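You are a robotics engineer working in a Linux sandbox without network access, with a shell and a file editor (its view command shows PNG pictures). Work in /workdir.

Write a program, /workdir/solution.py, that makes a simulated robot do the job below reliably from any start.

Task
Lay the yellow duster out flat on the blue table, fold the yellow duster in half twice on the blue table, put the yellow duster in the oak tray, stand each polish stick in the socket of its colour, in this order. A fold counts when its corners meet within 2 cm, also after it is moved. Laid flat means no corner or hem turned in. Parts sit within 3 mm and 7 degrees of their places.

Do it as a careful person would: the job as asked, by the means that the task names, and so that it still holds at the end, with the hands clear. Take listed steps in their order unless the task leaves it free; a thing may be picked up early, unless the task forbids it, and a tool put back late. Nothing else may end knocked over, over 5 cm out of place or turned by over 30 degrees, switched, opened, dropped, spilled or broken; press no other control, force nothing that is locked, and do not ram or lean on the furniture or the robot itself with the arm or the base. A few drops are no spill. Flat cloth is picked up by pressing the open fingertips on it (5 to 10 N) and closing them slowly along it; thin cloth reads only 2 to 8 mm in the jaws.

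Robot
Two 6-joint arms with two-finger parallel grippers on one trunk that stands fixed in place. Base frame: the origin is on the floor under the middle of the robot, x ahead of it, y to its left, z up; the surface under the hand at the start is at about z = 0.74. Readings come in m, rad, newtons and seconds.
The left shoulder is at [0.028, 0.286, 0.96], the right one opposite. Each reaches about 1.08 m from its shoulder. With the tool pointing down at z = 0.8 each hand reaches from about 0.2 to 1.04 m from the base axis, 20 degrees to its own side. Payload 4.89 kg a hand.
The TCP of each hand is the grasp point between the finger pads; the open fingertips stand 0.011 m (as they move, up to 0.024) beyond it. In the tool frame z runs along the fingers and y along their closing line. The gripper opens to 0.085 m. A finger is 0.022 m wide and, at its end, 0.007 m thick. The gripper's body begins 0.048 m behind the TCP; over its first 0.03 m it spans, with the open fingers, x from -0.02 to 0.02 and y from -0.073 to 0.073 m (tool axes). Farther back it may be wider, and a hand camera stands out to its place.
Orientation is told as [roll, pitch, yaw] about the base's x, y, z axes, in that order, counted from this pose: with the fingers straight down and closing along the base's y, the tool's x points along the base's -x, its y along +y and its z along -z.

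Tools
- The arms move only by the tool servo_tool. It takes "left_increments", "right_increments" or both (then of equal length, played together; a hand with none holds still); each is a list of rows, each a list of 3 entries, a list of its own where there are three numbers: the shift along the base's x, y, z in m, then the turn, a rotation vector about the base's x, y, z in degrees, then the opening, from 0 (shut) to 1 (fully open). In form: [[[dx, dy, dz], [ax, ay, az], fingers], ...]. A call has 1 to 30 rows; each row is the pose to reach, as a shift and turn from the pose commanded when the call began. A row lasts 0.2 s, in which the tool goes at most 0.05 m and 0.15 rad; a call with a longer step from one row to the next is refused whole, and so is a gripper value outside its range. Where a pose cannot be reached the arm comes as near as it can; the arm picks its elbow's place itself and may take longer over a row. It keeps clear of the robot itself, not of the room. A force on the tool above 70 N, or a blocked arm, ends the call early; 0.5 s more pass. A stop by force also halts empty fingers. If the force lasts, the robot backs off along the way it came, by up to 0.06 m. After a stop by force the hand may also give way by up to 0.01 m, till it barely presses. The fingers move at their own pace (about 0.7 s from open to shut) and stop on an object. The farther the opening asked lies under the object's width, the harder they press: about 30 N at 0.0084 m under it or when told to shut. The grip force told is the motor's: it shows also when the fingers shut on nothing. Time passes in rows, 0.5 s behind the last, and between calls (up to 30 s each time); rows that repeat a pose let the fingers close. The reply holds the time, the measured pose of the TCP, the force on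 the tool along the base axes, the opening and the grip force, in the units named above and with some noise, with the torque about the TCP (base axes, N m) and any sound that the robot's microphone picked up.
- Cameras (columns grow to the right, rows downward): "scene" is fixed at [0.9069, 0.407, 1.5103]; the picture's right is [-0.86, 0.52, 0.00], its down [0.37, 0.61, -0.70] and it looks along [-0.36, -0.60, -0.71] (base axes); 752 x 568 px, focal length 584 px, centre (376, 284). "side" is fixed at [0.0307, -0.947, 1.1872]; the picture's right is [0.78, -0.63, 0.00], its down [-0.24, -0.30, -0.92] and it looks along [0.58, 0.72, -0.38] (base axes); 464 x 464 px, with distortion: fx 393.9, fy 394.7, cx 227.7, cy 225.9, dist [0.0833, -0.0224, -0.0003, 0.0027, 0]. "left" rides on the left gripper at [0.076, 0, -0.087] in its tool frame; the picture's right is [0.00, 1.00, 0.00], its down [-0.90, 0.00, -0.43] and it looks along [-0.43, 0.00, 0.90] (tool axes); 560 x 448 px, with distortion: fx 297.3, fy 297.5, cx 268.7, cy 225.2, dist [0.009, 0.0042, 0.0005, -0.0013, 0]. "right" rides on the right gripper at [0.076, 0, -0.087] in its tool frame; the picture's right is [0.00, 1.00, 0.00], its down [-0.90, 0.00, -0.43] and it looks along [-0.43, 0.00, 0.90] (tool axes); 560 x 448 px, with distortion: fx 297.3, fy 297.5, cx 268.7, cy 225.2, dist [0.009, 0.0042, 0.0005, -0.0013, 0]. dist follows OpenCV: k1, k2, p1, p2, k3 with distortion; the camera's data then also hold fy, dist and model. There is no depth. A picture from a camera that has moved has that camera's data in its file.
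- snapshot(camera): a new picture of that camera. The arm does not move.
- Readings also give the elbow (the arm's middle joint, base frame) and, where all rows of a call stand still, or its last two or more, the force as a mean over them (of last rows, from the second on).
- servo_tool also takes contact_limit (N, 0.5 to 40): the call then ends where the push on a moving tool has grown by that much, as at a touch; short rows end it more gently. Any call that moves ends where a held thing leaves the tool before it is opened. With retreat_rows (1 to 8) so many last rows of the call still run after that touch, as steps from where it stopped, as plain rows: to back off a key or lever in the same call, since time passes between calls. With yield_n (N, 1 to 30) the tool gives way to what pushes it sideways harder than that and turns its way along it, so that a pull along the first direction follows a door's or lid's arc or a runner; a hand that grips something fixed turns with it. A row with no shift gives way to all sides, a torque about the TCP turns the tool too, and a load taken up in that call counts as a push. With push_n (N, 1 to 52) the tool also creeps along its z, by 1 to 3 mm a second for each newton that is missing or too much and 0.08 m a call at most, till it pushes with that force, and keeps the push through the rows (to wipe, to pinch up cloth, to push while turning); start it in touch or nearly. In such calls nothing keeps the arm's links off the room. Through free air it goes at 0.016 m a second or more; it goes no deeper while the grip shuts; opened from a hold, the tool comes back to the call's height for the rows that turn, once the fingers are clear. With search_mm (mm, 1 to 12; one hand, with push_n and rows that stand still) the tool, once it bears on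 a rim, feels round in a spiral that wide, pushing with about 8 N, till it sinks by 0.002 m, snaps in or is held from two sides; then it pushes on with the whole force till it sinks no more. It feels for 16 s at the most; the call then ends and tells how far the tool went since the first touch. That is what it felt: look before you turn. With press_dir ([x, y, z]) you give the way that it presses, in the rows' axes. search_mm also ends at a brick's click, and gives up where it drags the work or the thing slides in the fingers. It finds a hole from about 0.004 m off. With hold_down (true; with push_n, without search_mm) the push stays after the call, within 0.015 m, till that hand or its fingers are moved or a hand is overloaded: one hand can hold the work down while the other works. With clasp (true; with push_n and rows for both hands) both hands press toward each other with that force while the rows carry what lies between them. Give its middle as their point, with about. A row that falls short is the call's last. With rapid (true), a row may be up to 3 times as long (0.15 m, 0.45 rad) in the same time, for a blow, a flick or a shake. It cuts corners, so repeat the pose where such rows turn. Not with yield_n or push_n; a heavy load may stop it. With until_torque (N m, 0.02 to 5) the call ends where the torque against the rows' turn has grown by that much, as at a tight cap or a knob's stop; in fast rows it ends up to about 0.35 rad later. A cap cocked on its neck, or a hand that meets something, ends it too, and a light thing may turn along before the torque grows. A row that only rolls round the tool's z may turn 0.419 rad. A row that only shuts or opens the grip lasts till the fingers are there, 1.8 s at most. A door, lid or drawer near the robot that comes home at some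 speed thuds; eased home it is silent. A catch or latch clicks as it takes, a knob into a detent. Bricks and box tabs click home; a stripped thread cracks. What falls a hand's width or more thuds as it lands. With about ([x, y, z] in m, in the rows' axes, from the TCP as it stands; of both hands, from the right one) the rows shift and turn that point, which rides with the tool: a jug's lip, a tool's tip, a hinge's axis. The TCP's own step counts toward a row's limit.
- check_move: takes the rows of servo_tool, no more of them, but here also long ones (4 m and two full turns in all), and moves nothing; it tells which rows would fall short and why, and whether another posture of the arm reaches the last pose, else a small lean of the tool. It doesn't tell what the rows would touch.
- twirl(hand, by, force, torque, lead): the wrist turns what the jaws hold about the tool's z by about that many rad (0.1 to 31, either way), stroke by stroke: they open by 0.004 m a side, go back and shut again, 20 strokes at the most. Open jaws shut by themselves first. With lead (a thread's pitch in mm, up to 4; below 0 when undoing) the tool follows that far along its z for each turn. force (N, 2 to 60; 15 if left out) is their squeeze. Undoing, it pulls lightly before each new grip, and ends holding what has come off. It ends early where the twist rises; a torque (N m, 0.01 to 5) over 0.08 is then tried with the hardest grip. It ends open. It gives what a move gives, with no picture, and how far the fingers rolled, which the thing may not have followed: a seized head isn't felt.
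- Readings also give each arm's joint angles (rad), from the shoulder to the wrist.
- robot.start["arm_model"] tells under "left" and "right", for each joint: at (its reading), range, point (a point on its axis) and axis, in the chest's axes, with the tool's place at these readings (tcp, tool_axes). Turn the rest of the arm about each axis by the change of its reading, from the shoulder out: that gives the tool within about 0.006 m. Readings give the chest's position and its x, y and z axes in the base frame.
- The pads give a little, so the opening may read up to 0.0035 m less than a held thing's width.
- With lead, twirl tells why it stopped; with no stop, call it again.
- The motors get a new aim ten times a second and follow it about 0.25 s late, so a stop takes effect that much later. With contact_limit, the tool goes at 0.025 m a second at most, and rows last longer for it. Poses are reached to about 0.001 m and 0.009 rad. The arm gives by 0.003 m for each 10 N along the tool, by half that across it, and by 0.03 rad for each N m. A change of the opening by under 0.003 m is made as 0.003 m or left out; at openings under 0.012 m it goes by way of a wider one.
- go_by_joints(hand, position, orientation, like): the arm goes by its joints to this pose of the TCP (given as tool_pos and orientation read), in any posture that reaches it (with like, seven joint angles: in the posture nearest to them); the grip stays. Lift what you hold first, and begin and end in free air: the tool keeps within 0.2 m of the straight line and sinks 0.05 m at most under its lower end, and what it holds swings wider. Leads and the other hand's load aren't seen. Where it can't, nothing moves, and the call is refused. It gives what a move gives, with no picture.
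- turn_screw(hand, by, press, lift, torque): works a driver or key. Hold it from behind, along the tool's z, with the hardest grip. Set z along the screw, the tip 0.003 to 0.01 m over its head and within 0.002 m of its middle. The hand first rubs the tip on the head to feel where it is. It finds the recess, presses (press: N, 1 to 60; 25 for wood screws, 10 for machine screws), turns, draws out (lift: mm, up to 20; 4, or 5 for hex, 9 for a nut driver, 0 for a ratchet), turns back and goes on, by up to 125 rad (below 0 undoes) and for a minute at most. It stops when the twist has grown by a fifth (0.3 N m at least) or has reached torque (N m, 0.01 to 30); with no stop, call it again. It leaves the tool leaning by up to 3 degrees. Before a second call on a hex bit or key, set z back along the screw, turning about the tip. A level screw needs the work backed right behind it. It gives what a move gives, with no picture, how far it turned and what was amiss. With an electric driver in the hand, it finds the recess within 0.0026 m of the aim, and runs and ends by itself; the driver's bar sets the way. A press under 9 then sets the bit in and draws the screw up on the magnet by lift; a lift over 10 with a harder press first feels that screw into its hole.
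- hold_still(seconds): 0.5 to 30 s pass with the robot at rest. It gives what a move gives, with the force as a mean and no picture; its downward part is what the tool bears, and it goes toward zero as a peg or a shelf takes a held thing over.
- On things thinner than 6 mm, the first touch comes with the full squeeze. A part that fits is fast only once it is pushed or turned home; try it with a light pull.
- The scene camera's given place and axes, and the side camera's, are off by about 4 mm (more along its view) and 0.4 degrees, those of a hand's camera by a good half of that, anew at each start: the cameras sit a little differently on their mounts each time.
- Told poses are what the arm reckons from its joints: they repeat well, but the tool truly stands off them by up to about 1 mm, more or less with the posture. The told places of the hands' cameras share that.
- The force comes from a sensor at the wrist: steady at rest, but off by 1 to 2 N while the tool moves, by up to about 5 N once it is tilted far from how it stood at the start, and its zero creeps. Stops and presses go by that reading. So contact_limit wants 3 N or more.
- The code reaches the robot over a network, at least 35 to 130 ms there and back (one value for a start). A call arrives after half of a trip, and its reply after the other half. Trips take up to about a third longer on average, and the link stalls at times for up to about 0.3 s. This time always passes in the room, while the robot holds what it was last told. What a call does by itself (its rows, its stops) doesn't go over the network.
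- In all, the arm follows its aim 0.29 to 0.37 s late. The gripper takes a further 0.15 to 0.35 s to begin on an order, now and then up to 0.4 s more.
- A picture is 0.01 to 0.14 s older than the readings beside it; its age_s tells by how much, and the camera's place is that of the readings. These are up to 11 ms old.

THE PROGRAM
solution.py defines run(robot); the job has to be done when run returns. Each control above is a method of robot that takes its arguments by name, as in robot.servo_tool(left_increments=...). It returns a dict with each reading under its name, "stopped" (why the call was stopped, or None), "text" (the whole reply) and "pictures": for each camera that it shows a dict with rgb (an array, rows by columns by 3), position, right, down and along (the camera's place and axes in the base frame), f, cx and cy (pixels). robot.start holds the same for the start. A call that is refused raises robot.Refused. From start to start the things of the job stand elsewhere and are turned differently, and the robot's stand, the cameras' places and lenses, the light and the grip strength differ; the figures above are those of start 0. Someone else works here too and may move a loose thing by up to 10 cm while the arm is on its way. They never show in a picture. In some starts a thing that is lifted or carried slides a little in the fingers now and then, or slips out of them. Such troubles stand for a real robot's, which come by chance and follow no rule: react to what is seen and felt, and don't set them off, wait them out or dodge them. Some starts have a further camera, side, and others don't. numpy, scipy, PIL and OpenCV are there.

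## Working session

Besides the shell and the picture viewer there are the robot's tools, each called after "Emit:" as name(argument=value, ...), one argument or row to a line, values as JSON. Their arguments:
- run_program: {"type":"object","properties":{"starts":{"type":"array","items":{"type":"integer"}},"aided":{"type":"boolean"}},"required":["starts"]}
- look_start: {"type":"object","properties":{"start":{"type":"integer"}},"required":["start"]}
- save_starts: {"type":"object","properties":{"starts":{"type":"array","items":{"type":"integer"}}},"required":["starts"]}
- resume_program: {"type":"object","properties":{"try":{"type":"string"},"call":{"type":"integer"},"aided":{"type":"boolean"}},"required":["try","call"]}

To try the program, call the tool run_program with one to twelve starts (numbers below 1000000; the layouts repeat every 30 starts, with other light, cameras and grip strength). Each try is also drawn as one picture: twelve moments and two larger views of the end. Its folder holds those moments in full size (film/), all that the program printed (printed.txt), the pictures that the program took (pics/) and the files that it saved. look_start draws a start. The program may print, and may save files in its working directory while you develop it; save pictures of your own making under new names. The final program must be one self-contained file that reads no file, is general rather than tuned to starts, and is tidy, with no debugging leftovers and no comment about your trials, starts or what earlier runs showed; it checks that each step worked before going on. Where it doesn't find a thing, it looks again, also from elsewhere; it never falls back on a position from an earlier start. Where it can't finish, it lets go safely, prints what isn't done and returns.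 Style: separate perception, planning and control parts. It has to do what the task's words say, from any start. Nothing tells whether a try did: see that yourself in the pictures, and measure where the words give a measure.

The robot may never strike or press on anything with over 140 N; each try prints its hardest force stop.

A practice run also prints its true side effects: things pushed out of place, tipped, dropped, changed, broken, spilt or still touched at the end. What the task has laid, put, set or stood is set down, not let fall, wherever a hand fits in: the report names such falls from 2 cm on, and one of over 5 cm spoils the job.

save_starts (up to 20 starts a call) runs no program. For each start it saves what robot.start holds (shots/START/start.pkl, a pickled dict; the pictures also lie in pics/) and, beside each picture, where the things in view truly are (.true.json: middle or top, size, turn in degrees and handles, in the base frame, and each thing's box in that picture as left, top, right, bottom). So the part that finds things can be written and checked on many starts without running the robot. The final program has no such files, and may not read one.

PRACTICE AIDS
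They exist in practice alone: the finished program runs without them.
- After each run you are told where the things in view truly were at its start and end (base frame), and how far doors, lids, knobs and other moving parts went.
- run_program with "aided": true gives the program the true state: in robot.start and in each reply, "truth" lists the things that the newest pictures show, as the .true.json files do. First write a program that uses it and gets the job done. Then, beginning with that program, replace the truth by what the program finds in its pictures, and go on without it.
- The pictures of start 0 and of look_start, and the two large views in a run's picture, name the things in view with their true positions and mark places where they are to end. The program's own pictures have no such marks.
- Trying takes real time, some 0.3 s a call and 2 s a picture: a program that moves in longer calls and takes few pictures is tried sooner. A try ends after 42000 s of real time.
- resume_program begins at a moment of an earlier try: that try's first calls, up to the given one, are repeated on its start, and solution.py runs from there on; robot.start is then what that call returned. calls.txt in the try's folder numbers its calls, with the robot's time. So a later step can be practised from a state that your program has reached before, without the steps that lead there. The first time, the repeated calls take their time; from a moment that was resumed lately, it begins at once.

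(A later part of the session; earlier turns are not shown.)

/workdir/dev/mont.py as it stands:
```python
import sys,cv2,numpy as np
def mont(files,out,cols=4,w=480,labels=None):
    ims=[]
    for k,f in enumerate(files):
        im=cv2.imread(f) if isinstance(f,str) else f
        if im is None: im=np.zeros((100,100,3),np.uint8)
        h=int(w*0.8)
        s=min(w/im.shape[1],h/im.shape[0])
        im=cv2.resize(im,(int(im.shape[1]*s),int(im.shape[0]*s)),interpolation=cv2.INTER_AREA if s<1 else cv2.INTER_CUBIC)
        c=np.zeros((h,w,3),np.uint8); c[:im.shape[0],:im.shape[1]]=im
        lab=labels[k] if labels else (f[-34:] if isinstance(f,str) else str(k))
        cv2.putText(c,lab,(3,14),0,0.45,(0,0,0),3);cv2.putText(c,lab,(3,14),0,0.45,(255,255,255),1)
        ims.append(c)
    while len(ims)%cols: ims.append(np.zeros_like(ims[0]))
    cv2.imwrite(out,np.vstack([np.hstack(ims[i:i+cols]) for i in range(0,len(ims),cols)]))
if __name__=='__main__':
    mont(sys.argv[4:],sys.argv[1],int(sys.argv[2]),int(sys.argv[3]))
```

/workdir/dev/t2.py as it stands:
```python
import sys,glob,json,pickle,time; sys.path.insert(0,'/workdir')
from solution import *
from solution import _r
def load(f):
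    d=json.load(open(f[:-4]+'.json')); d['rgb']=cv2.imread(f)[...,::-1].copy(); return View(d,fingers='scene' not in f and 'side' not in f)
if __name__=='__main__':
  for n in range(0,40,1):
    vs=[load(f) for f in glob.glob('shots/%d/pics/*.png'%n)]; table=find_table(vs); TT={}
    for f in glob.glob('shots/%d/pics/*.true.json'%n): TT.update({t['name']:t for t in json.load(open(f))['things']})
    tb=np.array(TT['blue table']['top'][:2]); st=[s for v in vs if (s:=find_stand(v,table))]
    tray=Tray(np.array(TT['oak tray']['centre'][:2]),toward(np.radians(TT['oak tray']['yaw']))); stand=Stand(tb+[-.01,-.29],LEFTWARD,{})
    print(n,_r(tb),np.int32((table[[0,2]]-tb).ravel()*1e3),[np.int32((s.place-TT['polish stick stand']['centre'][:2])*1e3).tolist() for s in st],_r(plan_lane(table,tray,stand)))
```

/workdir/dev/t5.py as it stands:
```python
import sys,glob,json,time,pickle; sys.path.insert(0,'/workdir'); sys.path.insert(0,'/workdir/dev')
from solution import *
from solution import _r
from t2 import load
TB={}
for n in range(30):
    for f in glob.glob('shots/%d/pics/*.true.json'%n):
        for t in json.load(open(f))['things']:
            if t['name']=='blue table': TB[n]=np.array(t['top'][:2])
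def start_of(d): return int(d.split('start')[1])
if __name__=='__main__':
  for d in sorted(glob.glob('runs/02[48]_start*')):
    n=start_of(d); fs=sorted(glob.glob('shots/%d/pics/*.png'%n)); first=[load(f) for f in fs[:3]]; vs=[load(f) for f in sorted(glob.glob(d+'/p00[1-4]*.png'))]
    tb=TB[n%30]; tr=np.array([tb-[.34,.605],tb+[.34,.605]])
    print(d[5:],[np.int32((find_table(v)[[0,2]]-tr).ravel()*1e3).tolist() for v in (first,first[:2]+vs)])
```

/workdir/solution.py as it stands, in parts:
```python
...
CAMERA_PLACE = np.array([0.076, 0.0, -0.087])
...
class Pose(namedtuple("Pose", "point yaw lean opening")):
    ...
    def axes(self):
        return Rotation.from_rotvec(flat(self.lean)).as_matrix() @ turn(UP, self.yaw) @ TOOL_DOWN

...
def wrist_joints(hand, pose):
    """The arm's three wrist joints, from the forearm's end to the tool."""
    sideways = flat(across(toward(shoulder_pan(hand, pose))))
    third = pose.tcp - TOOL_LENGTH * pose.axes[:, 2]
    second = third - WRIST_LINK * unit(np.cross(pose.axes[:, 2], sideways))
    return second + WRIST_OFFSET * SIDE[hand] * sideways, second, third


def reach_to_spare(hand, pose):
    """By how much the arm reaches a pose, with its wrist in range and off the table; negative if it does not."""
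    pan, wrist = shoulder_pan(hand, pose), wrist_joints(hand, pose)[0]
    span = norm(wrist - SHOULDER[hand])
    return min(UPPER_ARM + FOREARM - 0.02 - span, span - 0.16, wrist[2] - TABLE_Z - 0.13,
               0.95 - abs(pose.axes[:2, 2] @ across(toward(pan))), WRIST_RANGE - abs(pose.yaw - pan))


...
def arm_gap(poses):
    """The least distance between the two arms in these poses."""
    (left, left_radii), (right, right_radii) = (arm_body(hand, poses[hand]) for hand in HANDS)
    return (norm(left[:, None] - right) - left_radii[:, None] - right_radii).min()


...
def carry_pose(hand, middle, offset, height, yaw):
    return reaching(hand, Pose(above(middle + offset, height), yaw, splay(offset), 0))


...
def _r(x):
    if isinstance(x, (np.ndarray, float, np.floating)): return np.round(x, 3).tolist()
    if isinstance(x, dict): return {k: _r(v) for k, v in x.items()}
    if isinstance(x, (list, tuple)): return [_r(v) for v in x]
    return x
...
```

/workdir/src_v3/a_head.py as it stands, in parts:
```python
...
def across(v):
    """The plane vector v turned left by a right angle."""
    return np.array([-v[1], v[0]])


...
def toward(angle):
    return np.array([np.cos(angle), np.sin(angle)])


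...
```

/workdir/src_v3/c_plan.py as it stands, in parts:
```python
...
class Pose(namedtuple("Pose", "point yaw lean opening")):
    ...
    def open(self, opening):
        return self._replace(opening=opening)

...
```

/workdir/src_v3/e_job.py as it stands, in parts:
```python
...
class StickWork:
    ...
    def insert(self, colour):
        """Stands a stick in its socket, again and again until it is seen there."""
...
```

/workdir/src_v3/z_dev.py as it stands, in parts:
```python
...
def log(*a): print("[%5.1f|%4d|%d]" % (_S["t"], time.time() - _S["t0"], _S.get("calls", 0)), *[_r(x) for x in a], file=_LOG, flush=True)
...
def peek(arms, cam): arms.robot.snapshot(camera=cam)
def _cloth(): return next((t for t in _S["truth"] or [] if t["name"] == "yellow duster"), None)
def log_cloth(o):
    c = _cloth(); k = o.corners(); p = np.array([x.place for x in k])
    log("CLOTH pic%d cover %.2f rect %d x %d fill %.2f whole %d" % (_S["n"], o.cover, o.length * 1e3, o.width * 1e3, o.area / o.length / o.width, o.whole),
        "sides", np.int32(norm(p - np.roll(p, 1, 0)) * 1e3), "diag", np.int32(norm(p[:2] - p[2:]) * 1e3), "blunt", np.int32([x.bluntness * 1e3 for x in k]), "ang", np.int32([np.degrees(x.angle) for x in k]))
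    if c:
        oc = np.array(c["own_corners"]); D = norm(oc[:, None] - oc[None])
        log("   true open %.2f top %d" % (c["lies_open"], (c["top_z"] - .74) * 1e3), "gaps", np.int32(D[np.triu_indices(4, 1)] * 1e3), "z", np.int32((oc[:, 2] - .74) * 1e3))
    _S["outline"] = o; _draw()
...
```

View /workdir/v/b.png

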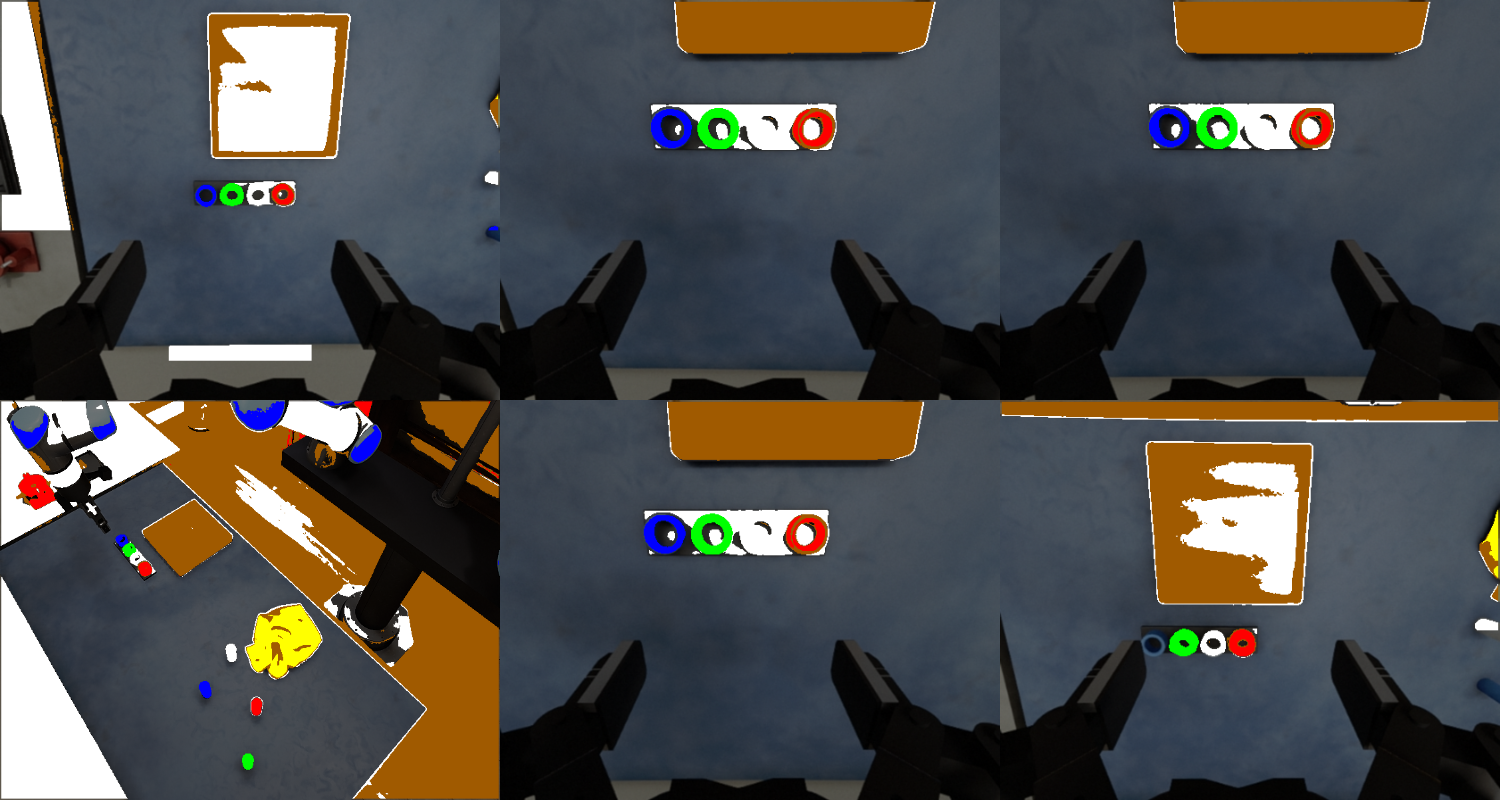

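```bash
cd /workdir && for s in 3 5 9 0 1; do echo "== $s"; awk '/FLAT/{f=1} f' runs/034_start$s/log.txt | awk '/TRAY|AGAIN/{exit} {print}' | cut -c1-190 | sed 's/^\[ *\([0-9]*\)\.[0-9]|[ 0-9]*|\([0-9]*\)\]/[\1|\2]/; s/, / /g'; done; cat dev/t9.py
```

```text
== 3
[254|116] FLAT
[264|121] camera offset right [2.762 -2.33]
[266|123] CLOTH pic27 cover 0.96 rect 294 x 292 fill 0.98 whole 1 sides [284 287 284 287] diag [405 403] blunt [3 1 0 3] ang [90 91 93 88]
[266|123]    true open 0.99 top 13 gaps [292 413 294 296 413 288] z [10 1 1 3]
[266|123] LIFT {'left': [[0.581 0.121] -1.566 0.0] 'right': [[0.582 -0.135] 1.576 0.0]}
[277|126] pinch [['left' 0.002 34.5] ['right' 0.002 35.1]]
[292|133] CLOTH pic28 cover 0.48 rect 296 x 147 fill 0.96 whole 1 sides [142 286 140 294] diag [321 325] blunt [1 0 2 2] ang [95 92 79 79]
[292|133]    true open 0.51 top 18 gaps [294 295 13 10 293 293] z [12 1 1 1]
[294|135] CLOTH pic29 cover 0.49 rect 297 x 147 fill 0.96 whole 1 sides [140 287 140 295] diag [321 326] blunt [2 1 3 3] ang [98 91 79 77]
[294|135]    true open 0.51 top 18 gaps [294 295 13 10 293 293] z [12 1 1 1]
[294|135] LIFT {'left': [[0.6 0.047] -2.32 0.172] 'right': [[0.522 -0.037] 0.822 0.172]}
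[306|138] pinch [['left' 0.004 20.9] ['right' 0.005 24.1]]
[328|146] CLOTH pic30 cover 0.25 rect 164 x 147 fill 0.91 whole 1 sides [136 156 134 138] diag [203 196] blunt [2 1 1 1] ang [89 118 100 90]
[328|146]    true open 0.28 top 22 gaps [26 24 6 5 20 18] z [3 5 4 5]
== 5
[351|150] FLAT
[362|155] camera offset right [1.753 3.378]
[364|157] CLOTH pic34 cover 0.96 rect 299 x 290 fill 0.96 whole 1 sides [276 288 275 286] diag [400 397] blunt [3 2 1 0] ang [92 96 98 110]
[364|157]    true open 0.97 top 15 gaps [279 401 292 291 405 279] z [1 1 1 1]
[364|157] LIFT {'left': [[0.759 0.123] -1.557 0.0] 'right': [[0.763 -0.138] 1.584 0.0]}
[376|160] pinch [['left' 0.002 36.7] ['right' 0.002 36.9]]
[392|167] CLOTH pic35 cover 0.48 rect 304 x 145 fill 0.94 whole 1 sides [133 291 114 290] diag [317 314] blunt [1 0 1 3] ang [90 131 137 100]
[392|167]    true open 0.50 top 23 gaps [19 306 293 297 285 13] z [3 1 1 3]
[394|169] CLOTH pic36 cover 0.49 rect 306 x 147 fill 0.94 whole 1 sides [132 293 117 290] diag [317 317] blunt [1 0 0 4] ang [94 129 138 100]
[394|169]    true open 0.50 top 23 gaps [19 306 293 297 285 13] z [3 1 1 3]
[394|169] LIFT {'left': [[0.685 0.056] -2.338 0.17] 'right': [[0.606 -0.027] 0.804 0.17]}
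[412|172] pinch [['left' 0.004 12.7] ['right' 0.01 35.9]]
[414|173] again left 0.004 37.3
[436|181] CLOTH pic37 cover 0.27 rect 177 x 166 fill 0.80 whole 1 sides [133 172 134 131] diag [204 198] blunt [1 1 1 0] ang [101 98 94 126]
[436|181]    true open 0.28 top 31 gaps [40 32 34 11 74 66] z [1 1 1 1]
== 9
[268|122] FLAT
[279|127] camera offset left [3.337 0.989]
[281|129] CLOTH pic28 cover 1.01 rect 303 x 298 fill 0.97 whole 1 sides [284 294 295 291] diag [410 414] blunt [3 1 1 1] ang [98 89 90 94]
[281|129]    true open 1.00 top 11 gaps [294 411 292 292 411 284] z [2 11 1 5]
[281|129] LIFT {'left': [[0.6 0.384] -1.479 0.0] 'right': [[0.624 0.12] 1.663 0.0]}
[297|133] pinch [['left' 0.002 43.3] ['right' 0.002 42.9]]
[314|140] CLOTH pic29 cover 0.52 rect 302 x 153 fill 0.97 whole 1 sides [146 294 148 300] diag [330 332] blunt [1 1 2 2] ang [93 91 83 83]
[314|140]    true open 0.52 top 16 gaps [295 297 7 9 293 294] z [3 9 5 1]
[316|142] CLOTH pic30 cover 0.52 rect 302 x 153 fill 0.97 whole 1 sides [146 296 146 300] diag [330 333] blunt [1 2 3 1] ang [96 90 82 86]
[316|142]    true open 0.52 top 16 gaps [295 297 7 9 293 294] z [3 9 5 1]
[316|142] LIFT {'left': [[0.642 0.296] -2.33 0.161] 'right': [[0.56 0.209] 0.811 0.161]}
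[334|145] pinch [['left' 0.004 13.6] ['right' 0.003 42.5]]
[336|146] again left 0.003 42.6
[360|154] CLOTH pic31 cover 0.29 rect 187 x 170 fill 0.80 whole 1 sides [121 180 144 146] diag [203 215] blunt [3 2 2 2] ang [94 113 96 85]
[360|154]    true open 0.30 top 29 gaps [7 69 76 63 70 9] z [1 4 7 1]
== 0
[400|173] FLAT
[411|178] camera offset right [2.074 -3.687]
[413|180] CLOTH pic34 cover 0.98 rect 299 x 292 fill 0.97 whole 1 sides [283 291 285 289] diag [407 404] blunt [2 2 1 2] ang [93 97 92 99]
[413|180]    true open 1.00 top 6 gaps [295 412 288 291 415 296] z [1 1 1 2]
[413|180] LIFT {'left': [[0.633 0.057] -1.571 0.0] 'right': [[0.633 -0.202] 1.57 0.0]}
[425|183] pinch [['left' 0.002 29.8] ['right' 0.002 26.3]]
[441|190] CLOTH pic35 cover 0.49 rect 297 x 151 fill 0.95 whole 1 sides [144 285 142 294] diag [324 322] blunt [2 2 3 3] ang [94 99 80 78]
[441|190]    true open 0.51 top 18 gaps [7 295 294 294 294 6] z [1 1 2 1]
[443|192] CLOTH pic36 cover 0.50 rect 299 x 152 fill 0.96 whole 1 sides [144 287 142 295] diag [324 325] blunt [3 2 3 3] ang [95 98 80 79]
[443|192]    true open 0.51 top 18 gaps [7 295 294 294 294 6] z [1 1 2 1]
[443|192] LIFT {'left': [[0.649 -0.019] -2.34 0.168] 'right': [[0.569 -0.102] 0.801 0.168]}
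[461|195] pinch [['left' 0.004 30.2] ['right' 0.006 14.7]]
[463|196] again right 0.005 29.7
[485|204] CLOTH pic37 cover 0.26 rect 151 x 151 fill 0.97 whole 1 sides [143 142 144 149] diag [206 204] blunt [1 2 1 2] ang [103 94 89 85]
[485|204]    true open 0.27 top 19 gaps [14 11 11 15 12 3] z [2 1 4 2]
[492|208] CLOTH pic39 cover 0.24 rect 148 x 147 fill 0.97 whole 1 sides [140 140 142 146] diag [202 199] blunt [1 3 1 2] ang [98 96 86 86]
[492|208]    true open 0.27 top 19 gaps [14 11 11 15 12 3] z [2 1 4 2]
[500|211] pinch [['right' 0.006 16.5]]
[514|217] CLOTH pic40 cover 0.24 rect 148 x 147 fill 0.97 whole 1 sides [140 142 143 144] diag [199 204] blunt [3 3 2 1] ang [95 85 87 92]
[514|217]    true open 0.27 top 23 gaps [3 7 4 6 4 3] z [7 6 9 8]
== 1
[263|118] FLAT
[274|123] camera offset left [1.18 1.081]
[276|125] CLOTH pic31 cover 1.00 rect 302 x 295 fill 0.98 whole 1 sides [285 290 290 295] diag [412 408] blunt [2 1 2 3] ang [98 101 84 87]
[276|125]    true open 1.00 top 13 gaps [288 407 290 287 413 296] z [13 1 3 8]
[276|125] LIFT {'left': [[0.582 0.162] -1.567 0.0] 'right': [[0.583 -0.099] 1.575 0.0]}
[292|129] pinch [['left' 0.002 35.9] ['right' 0.002 34.5]]
[309|136] CLOTH pic32 cover 0.50 rect 299 x 151 fill 0.96 whole 1 sides [140 292 144 296] diag [325 328] blunt [1 1 3 1] ang [100 89 85 82]
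[309|136]    true open 0.52 top 16 gaps [10 294 292 295 294 9] z [10 1 1 10]
[310|138] CLOTH pic33 cover 0.51 rect 300 x 152 fill 0.97 whole 1 sides [141 293 144 298] diag [327 329] blunt [2 1 3 1] ang [99 91 87 84]
[310|138]    true open 0.52 top 16 gaps [10 294 292 295 294 9] z [10 1 1 10]
[310|138] LIFT {'left': [[0.602 0.09] -2.332 0.166] 'right': [[0.521 0.005] 0.809 0.166]}
[326|141] pinch [['left' 0.004 35.6] ['right' 0.005 36.3]]
[348|149] CLOTH pic34 cover 0.26 rect 153 x 151 fill 0.97 whole 1 sides [144 142 146 150] diag [209 203] blunt [2 1 2 2] ang [90 99 92 87]
[348|149]    true open 0.26 top 19 gaps [7 12 20 7 15 9] z [12 5 3 1]
[370|164] CLOTH pic42 cover 0.25 rect 149 x 148 fill 0.96 whole 1 sides [142 138 144 146] diag [205 199] blunt [3 1 2 1] ang [86 101 86 88]
[370|164]    true open 0.26 top 19 gaps [7 12 20 7 15 9] z [12 5 3 1]
[383|168] pinch [['right' 0.006 17.7]]
[397|174] CLOTH pic43 cover 0.25 rect 151 x 148 fill 0.96 whole 1 sides [142 145 145 144] diag [201 207] blunt [2 2 1 3] ang [98 86 88 85]
[397|174]    true open 0.26 top 24 gaps [7 9 11 2 6 6] z [17 10 8 6]
# socket detection on all close hand views of the given runs
import sys; sys.path.insert(0,'/workdir/dev')
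from t5 import *
from collections import Counter
res=Counter(); errs={c:[] for c in COLOURS}
for d in [x for r in sys.argv[1:] for x in sorted(glob.glob('runs/%s_start*'%r))]:
    table=box(TB[start_of(d)%30],AHEAD,.68,1.21)
    for f in sorted(glob.glob(d+'/p*_[lr]*.png')):
        J=json.load(open(f[:-4]+'.json')); T={t['name']:t for t in J['truth'] or []}
        if 'polish stick stand' not in T or J['position'][2]>1.03: continue
        st=T['polish stick stand']; c=np.array(st['centre'][:2]); a=toward(np.radians(st['yaw']))
        if norm(np.array(J['position'][:2])-c)>.1: continue
        v=load(f)
        for k,col in enumerate(COLOURS):
            p=c+a*(k-1.5)*.048
            if norm(v.slant(p))>.12: continue
            s=find_socket(v,col,table); t=T.get(col+' polish stick'); filled=bool(t and norm(np.array(t['centre'][:2])-p)<.004)
            res[col,filled,s and bool(s.filled)]+=1
            if s: errs[col].append(s.fit)
            if not s or s.filled!=filled: print(f,col,filled,s)
print(sorted(res.items(),key=str)); print({c:np.round(np.percentile(e,[0,50]),2).tolist() for c,e in errs.items() if e})
```

```bash
cd /workdir && R=runs/034_start; python3 dev/mont.py v/a.jpg 4 400 ${R}3/c029.jpg ${R}5/c036.jpg ${R}9/c030.jpg ${R}0/c036.jpg ${R}3/c030.jpg ${R}5/c037.jpg ${R}9/c031.jpg ${R}0/c037.jpg ${R}3/c027.jpg ${R}5/c034.jpg ${R}9/c028.jpg ${R}0/c034.jpg
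```

```text
(no output)
```

View /workdir/v/a.jpg

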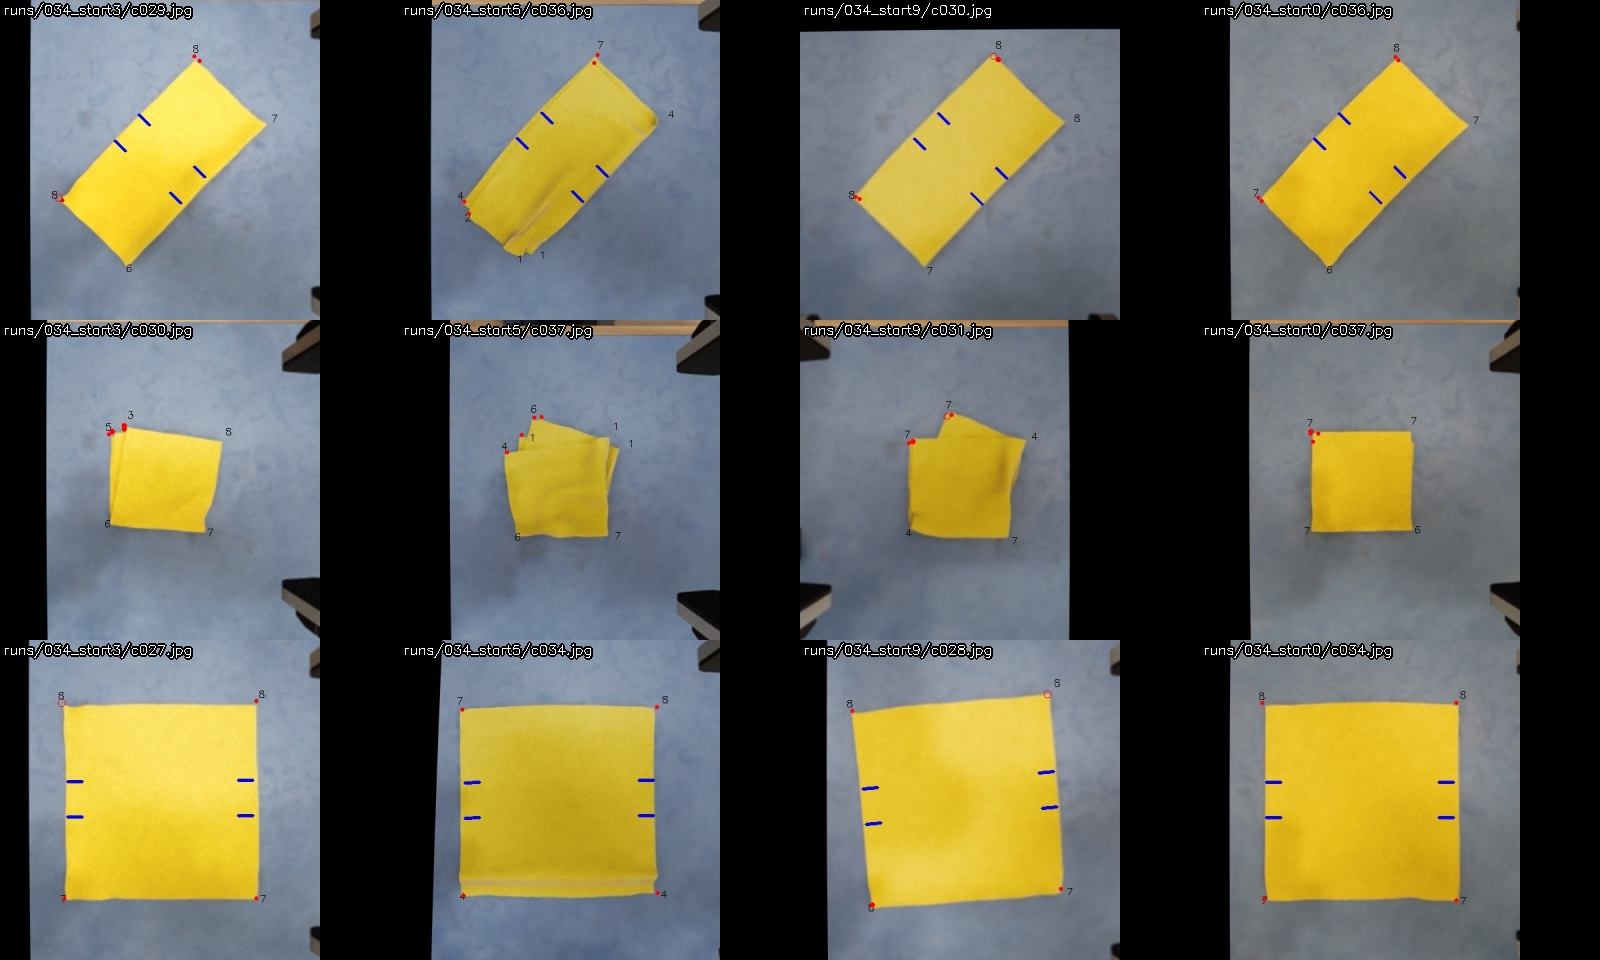

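```bash
cd /workdir && python3 - <<'E'
import json
J=json.load(open('runs/034_start0/p037_right.json'))
print([t for t in J['truth'] if t['name']=='yellow duster'])
E
cat > dev/t12.py <<'E'
# corner offsets after each fold, in the frame of laying (u = laying direction, v = left)
import sys,re; sys.path.insert(0,'/workdir/dev')
from t5 import *
for d in [x for r in sys.argv[1:] for x in sorted(glob.glob('runs/%s_start*'%r))]:
    L=open(d+'/log.txt').read()
    if 'FLAT' not in L: continue
    pics=[int(x) for x in re.findall(r'CLOTH pic(\d+)',L[L.index('FLAT'):])]
    def oc(n): return np.array([t for t in json.load(open(glob.glob(d+'/p%03d*.json'%n)[0]))['truth'] if t['name']=='yellow duster'][0]['own_corners'])
    A=oc(pics[0]); c=A[:,:2].mean(0)
    # name by place before fold 1: n/f near/far, l/r
    nm={('n' if p[0]<c[0] else 'f')+('l' if p[1]>c[1] else 'r'):i for i,p in enumerate(A)}
    B=oc(pics[1])[:,:2]; u=toward(.8); F=np.array([u,across(u)])
    C=oc(pics[3])[:,:2]; m=C.mean(0)
    o=lambda X:np.int32(np.round(X*1e3)).tolist()
    print(d[-7:],'f1 top-bot L',o(F@(B[nm['fl']]-B[nm['nl']])),'R',o(F@(B[nm['fr']]-B[nm['nr']])),'| f2',{k:o(C[nm[k]]-m) for k in ('fr','nr','nl','fl')})
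E
python3 dev/t12.py 034
```

```text
[{'name': 'yellow duster', 'centre': [0.604, -0.071, 0.744], 'corners': [[0.53, 0.005, 0.744], [0.531, -0.142, 0.744], [0.676, -0.143, 0.758], [0.675, 0.005, 0.757]], 'top_z': 0.759, 'own_corners': [[0.534, -0.131, 0.742], [0.546, -0.139, 0.741], [0.531, -0.142, 0.744], [0.534, -0.143, 0.742]], 'lies_open': 0.27}]
_start0 f1 top-bot L [6, -1] R [7, 0] | f2 {'fr': [-2, 8], 'nr': [10, 0], 'nl': [-5, -3], 'fl': [-2, -4]}
_start1 f1 top-bot L [4, 1] R [3, -1] | f2 {'fr': [2, 2], 'nr': [10, -3], 'nl': [-7, 1], 'fl': [-5, 0]}
start10 f1 top-bot L [9, -1] R [13, -6] | f2 {'fr': [0, 8], 'nr': [10, 1], 'nl': [-7, -6], 'fl': [-4, -5]}
start13 f1 top-bot L [5, -1] R [4, -1] | f2 {'fr': [1, 5], 'nr': [10, -2], 'nl': [-7, -3], 'fl': [-4, -1]}
start20 f1 top-bot L [4, -3] R [2, -6] | f2 {'fr': [3, 1], 'nr': [6, -1], 'nl': [-5, 0], 'fl': [-4, 1]}
start27 f1 top-bot L [7, 1] R [2, -1] | f2 {'fr': [1, 1], 'nr': [9, -3], 'nl': [-5, 1], 'fl': [-4, 1]}
_start3 f1 top-bot L [11, 1] R [7, 1] | f2 {'fr': [2, -8], 'nr': [6, -13], 'nl': [-7, 10], 'fl': [-2, 10]}
_start5 f1 top-bot L [-5, 12] R [-18, 8] | f2 {'fr': [-20, 23], 'nr': [7, -7], 'nl': [33, -29], 'fl': [-19, 12]}
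_start8 f1 top-bot L [6, 0] R [9, -1] | f2 {'fr': [-2, 6], 'nr': [9, -3], 'nl': [-5, -3], 'fl': [-4, -2]}
_start9 f1 top-bot L [9, 1] R [6, 2] | f2 {'fr': [-21, 32], 'nr': [21, -32], 'nl': [19, -26], 'fl': [-19, 25]}
```

```bash
cd /workdir && grep -H "STOP\|SHORT" runs/0{28,34}_start*/log.txt | cut -c6-170 | sed 's/\/log.txt//' ; python3 dev/seq.py 034 | cut -c1-420; head -5 runs/034_start9/calls.txt | cut -c1-250
```

```text
028_start0:[ 51.6|  94|33] STOP row 10 (left hand): the held thing left the tool
028_start0:[ 67.5| 124|42] SHORT [['left', [0.727, 0.158, 0.846], [0.718, 0.149, 0.794]]]
028_start0:[ 83.8| 154|51] STOP row 4 (left hand): the held thing left the tool
028_start10:[ 82.8| 146|45] STOP row 5 (left hand): the held thing left the tool
028_start10:[210.0| 757|91] SHORT [['left', [0.986, 0.158, 0.804], [0.988, 0.157, 0.85]], ['right', [0.988, -0.037, 0.817], [0.987, -0.037, 0.85]]]
028_start10:[211.2| 759|92] SHORT [['left', [0.984, 0.157, 0.827], [0.986, 0.158, 0.85]], ['right', [0.987, -0.037, 0.85], [0.988, -0.037, 0.85]]]
028_start11:[287.6|1263|115] STOP row 2 (right hand): the held thing left the tool
028_start3:[160.6| 482|81] STOP row 12 (right hand): the held thing left the tool
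028_start7:[109.6| 189|57] STOP row 15 (right hand): the force on the tool passed its limit at 114 N (the readi
028_start7:[200.5| 334|92] STOP row 14 (right hand): the force on the tool passed its limit at 86 N (the readin
034_start0:[ 48.8|  92|33] STOP row 7 (left hand): the held thing left the tool
034_start0:[572.8|2217|249] STOP row 10 (right hand): it sank and bears again, or is held from two sides
034_start0:[612.8|2297|268] STOP row 10 (right hand): it sank and bears again, or is held from two sides
034_start1:[435.0|1610|194] STOP row 10 (right hand): it sank and bears again, or is held from two sides
034_start1:[489.8|1703|221] STOP row 10 (right hand): it sank and bears again, or is held from two sides
034_start10:[404.2|1506|173] STOP row 10 (right hand): it sank and bears again, or is held from two sides
034_start10:[458.6|1605|200] STOP row 10 (right hand): it sank and bears again, or is held from two sides
034_start10:[509.5|1697|227] STOP row 10 (right hand): it sank and bears again, or is held from two sides
034_start13:[462.2|1541|220] STOP row 10 (right hand): it sank and bears again, or is held from two sides
034_start2:[183.7| 629|82] STOP row 6 (left hand): the held thing left the tool
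034_start2:[394.1|1435|166] SHORT [['left', [0.805, 0.529, 0.762], [0.805, 0.529, 0.745]], ['right', [0.804, 0.33, 0.764], [0.805, 0.331, 0.745]]]
034_start2:[396.2|1452|168] SHORT [['left', [0.805, 0.529, 0.755], [0.805, 0.529, 0.745]], ['right', [0.802, 0.33, 0.764], [0.805, 0.331, 0.745]]]
034_start2:[398.2|1468|170] SHORT [['left', [0.805, 0.529, 0.752], [0.805, 0.529, 0.745]], ['right', [0.802, 0.328, 0.763], [0.805, 0.331, 0.745]]]
034_start2:[510.8|1932|206] SHORT [['left', [0.562, 0.5, 0.742], [0.562, 0.499, 0.742]], ['right', [0.767, 0.343, 0.764], [0.774, 0.349, 0.742]]]
034_start20:[698.1|2531|295] STOP row 10 (right hand): it sank and bears again, or is held from two sides
034_start20:[756.8|2640|322] STOP row 10 (right hand): it sank and bears again, or is held from two sides
034_start27:[625.0|2353|280] STOP row 10 (right hand): it sank and bears again, or is held from two sides
034_start27:[678.0|2455|306] STOP row 10 (right hand): it sank and bears again, or is held from two sides
034_start8:[454.2|1608|195] STOP row 10 (right hand): it sank and bears again, or is held from two sides
034_start8:[525.2|1735|230] STOP row 10 (right hand): it sank and bears again, or is held from two sides
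0: 35 !slip 35 B 34 B30 57 t 57 B24 82 t 85 B24 89 s 99 t 100 B27 88 s 100 FLAT@400 100 B w2/2 g7 B w4/6 g15 w6 g7 TRAY ok@514 !srch DONE@709
1: 35 B22 54 t 56 B27 89 s 100 FLAT@263 100 B w2/2 g10 B w4/5 g20 w6 g11 TRAY ok@397 !srch DONE@589
2: 22 23 one 37 t 36 B24 42 !slip 42 t 45 t 40 B23 56 t 49 B20 !short 78 t 76 B23 89 s 94 t !short 83 B26 88 s 95 B27 88 s 97 B26 87 s 98 TROUBLE the duster could not be laid flat@716
3: 30 B26 63 t 65 B26 90 s 99 FLAT@254 99 B w2/2 g13 B w4/5 g26 AGAIN@328 TROUBLE a fold did not come out true@328
5: 34 B30 48 t 48 B33 46 t 48 B22 90 s 97 B27 97 FLAT@351 97 B w2/2 g19 B w4/10 g74 AGAIN@436 TROUBLE a fold did not come out true@436
8: 33 t 37 B23 68 t 69 B26 88 s 100 FLAT@229 100 B w2/3 g9 B w4/6 g15 w6 g7 TRAY ok@341 !srch DONE@529
9: 41 t 51 B21 64 t 62 B22 98 s 100 FLAT@268 100 B w2/2 g9 B w4/3 g76 AGAIN@360 TROUBLE a fold did not come out true@360
10: 26 B33 51 t 53 B26 91 s 100 FLAT@215 100 B w2/4 g14 B w3/4 g19 w6 g11 TRAY ok@340 !srch DONE@583
13: 34 B22 51 t 52 B26 91 s 100 FLAT@232 100 B w2/2 g9 B w4/5 g17 w6 g9 TRAY ok@340 !srch DONE@494
16: TROUBLE the tray was not found@57
20: 34 B33 46 t 49 B20 71 t 76 B22 72 t 77 B22 79 s 88 B27 93 s 100 FLAT@496 100 B w2/2 g13 B w4/6 g11 w6 g6 TRAY ok@614 !srch DONE@761
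27: 33 B29 47 t 47 B20 71 t 74 B22 78 t 85 B27 91 s 100 FLAT@386 100 B w2/2 g7 B w4/6 g14 w6 g15 TRAY ok@501 !srch DONE@682
1 4.0 s servo_tool
2 4.1 s snapshot
3 6.1 s servo_tool
4 6.2 s snapshot
5 10.0 s servo_tool
```

```bash
cd /workdir && grep -n "Lane\|table\|^\[ *[0-9.]*|[ 0-9]*|[0-9]*\] \[" runs/034_start2/log.txt | head -3 | cut -c1-250; sed -n '/\[37[0-9]\./,/\[40[0-9]\./p' runs/034_start2/log.txt | cut -c1-200; python3 - <<'E'
import sys; sys.path.insert(0,'dev')
from t5 import *
from solution import _r
for p,off in (((.805,.43),(0,-.1)),((.805,.43),(0,-.13)),((.76,.43),(0,-.1))):
  for h in (.03,.005):
    q=carry_pose('right',np.array(p),np.array(off),h,np.pi/2); l=carry_pose('left',np.array(p),-np.array(off),h,-np.pi/2)
    print(_r(q),_r(reach_to_spare('right',q)),'cam',_r(q.tcp+q.axes@CAMERA_PLACE),'wr',_r(wrist_joints('right',q)),'gap',_r(arm_gap(dict(left=l,right=q))))
E
```

```text
2:[ 28.8|  51|19] table [[0.515, -0.27], [1.195, 0.955]] tray [[0.64, 0.072], [0.987, 0.158]] stand [0.839, 0.055]
3:[ 28.8|  51|19] [0.515, 0.29, 0.43]
[374.1|1275|160] pinch [['left', 0.002, 36.9], ['right', 0.005, 9.6]]
[375.9|1290|161] again right 0.002 36.8
[384.2|1358|164] span 0.209 [[0.002, -2.4], [0.002, 2.1]]
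[394.1|1435|166] SHORT [['left', [0.805, 0.529, 0.762], [0.805, 0.529, 0.745]], ['right', [0.804, 0.33, 0.764], [0.805, 0.331, 0.745]]]
[396.2|1452|168] SHORT [['left', [0.805, 0.529, 0.755], [0.805, 0.529, 0.745]], ['right', [0.802, 0.33, 0.764], [0.805, 0.331, 0.745]]]
[398.2|1468|170] SHORT [['left', [0.805, 0.529, 0.752], [0.805, 0.529, 0.745]], ['right', [0.802, 0.328, 0.763], [0.805, 0.331, 0.745]]]
[409.0|1505|176] CLOTH pic36 cover 0.76 rect 288 x 272 fill 0.84 whole 1 sides [227, 286, 263, 240] diag [362, 356] blunt [1, 1, 4, 3] ang [88, 94, 81, 70]
[[0.805, 0.33, 0.77], 1.571, [0.532, -0.529], 0] 0.003 cam [0.762, 0.211, 0.814] wr [[0.697, 0.05, 0.897], [0.618, 0.158, 0.897], [0.677, 0.201, 0.965]] gap 0.174
[[0.805, 0.33, 0.745], 1.571, [0.532, -0.529], 0] 0.0 cam [0.762, 0.211, 0.789] wr [[0.697, 0.05, 0.872], [0.618, 0.158, 0.872], [0.677, 0.201, 0.94]] gap 0.174
[[0.805, 0.3, 0.77], 1.571, [0.417, -0.431], 0] 0.004 cam [0.767, 0.187, 0.832] wr [[0.707, 0.038, 0.934], [0.629, 0.148, 0.934], [0.697, 0.196, 0.99]] gap 0.221
[[0.805, 0.3, 0.745], 1.571, [0.417, -0.431], 0] 0.002 cam [0.767, 0.187, 0.807] wr [[0.707, 0.038, 0.909], [0.629, 0.148, 0.909], [0.697, 0.196, 0.965]] gap 0.221
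[[0.76, 0.33, 0.77], 1.571, [0.395, -0.368], 0] 0.004 cam [0.726, 0.218, 0.837] wr [[0.682, 0.072, 0.947], [0.599, 0.177, 0.947], [0.667, 0.23, 0.998]] gap 0.159
[[0.76, 0.33, 0.745], 1.571, [0.395, -0.368], 0] 0.003 cam [0.726, 0.218, 0.812] wr [[0.682, 0.072, 0.922], [0.599, 0.177, 0.922], [0.667, 0.23, 0.973]] gap 0.159
```

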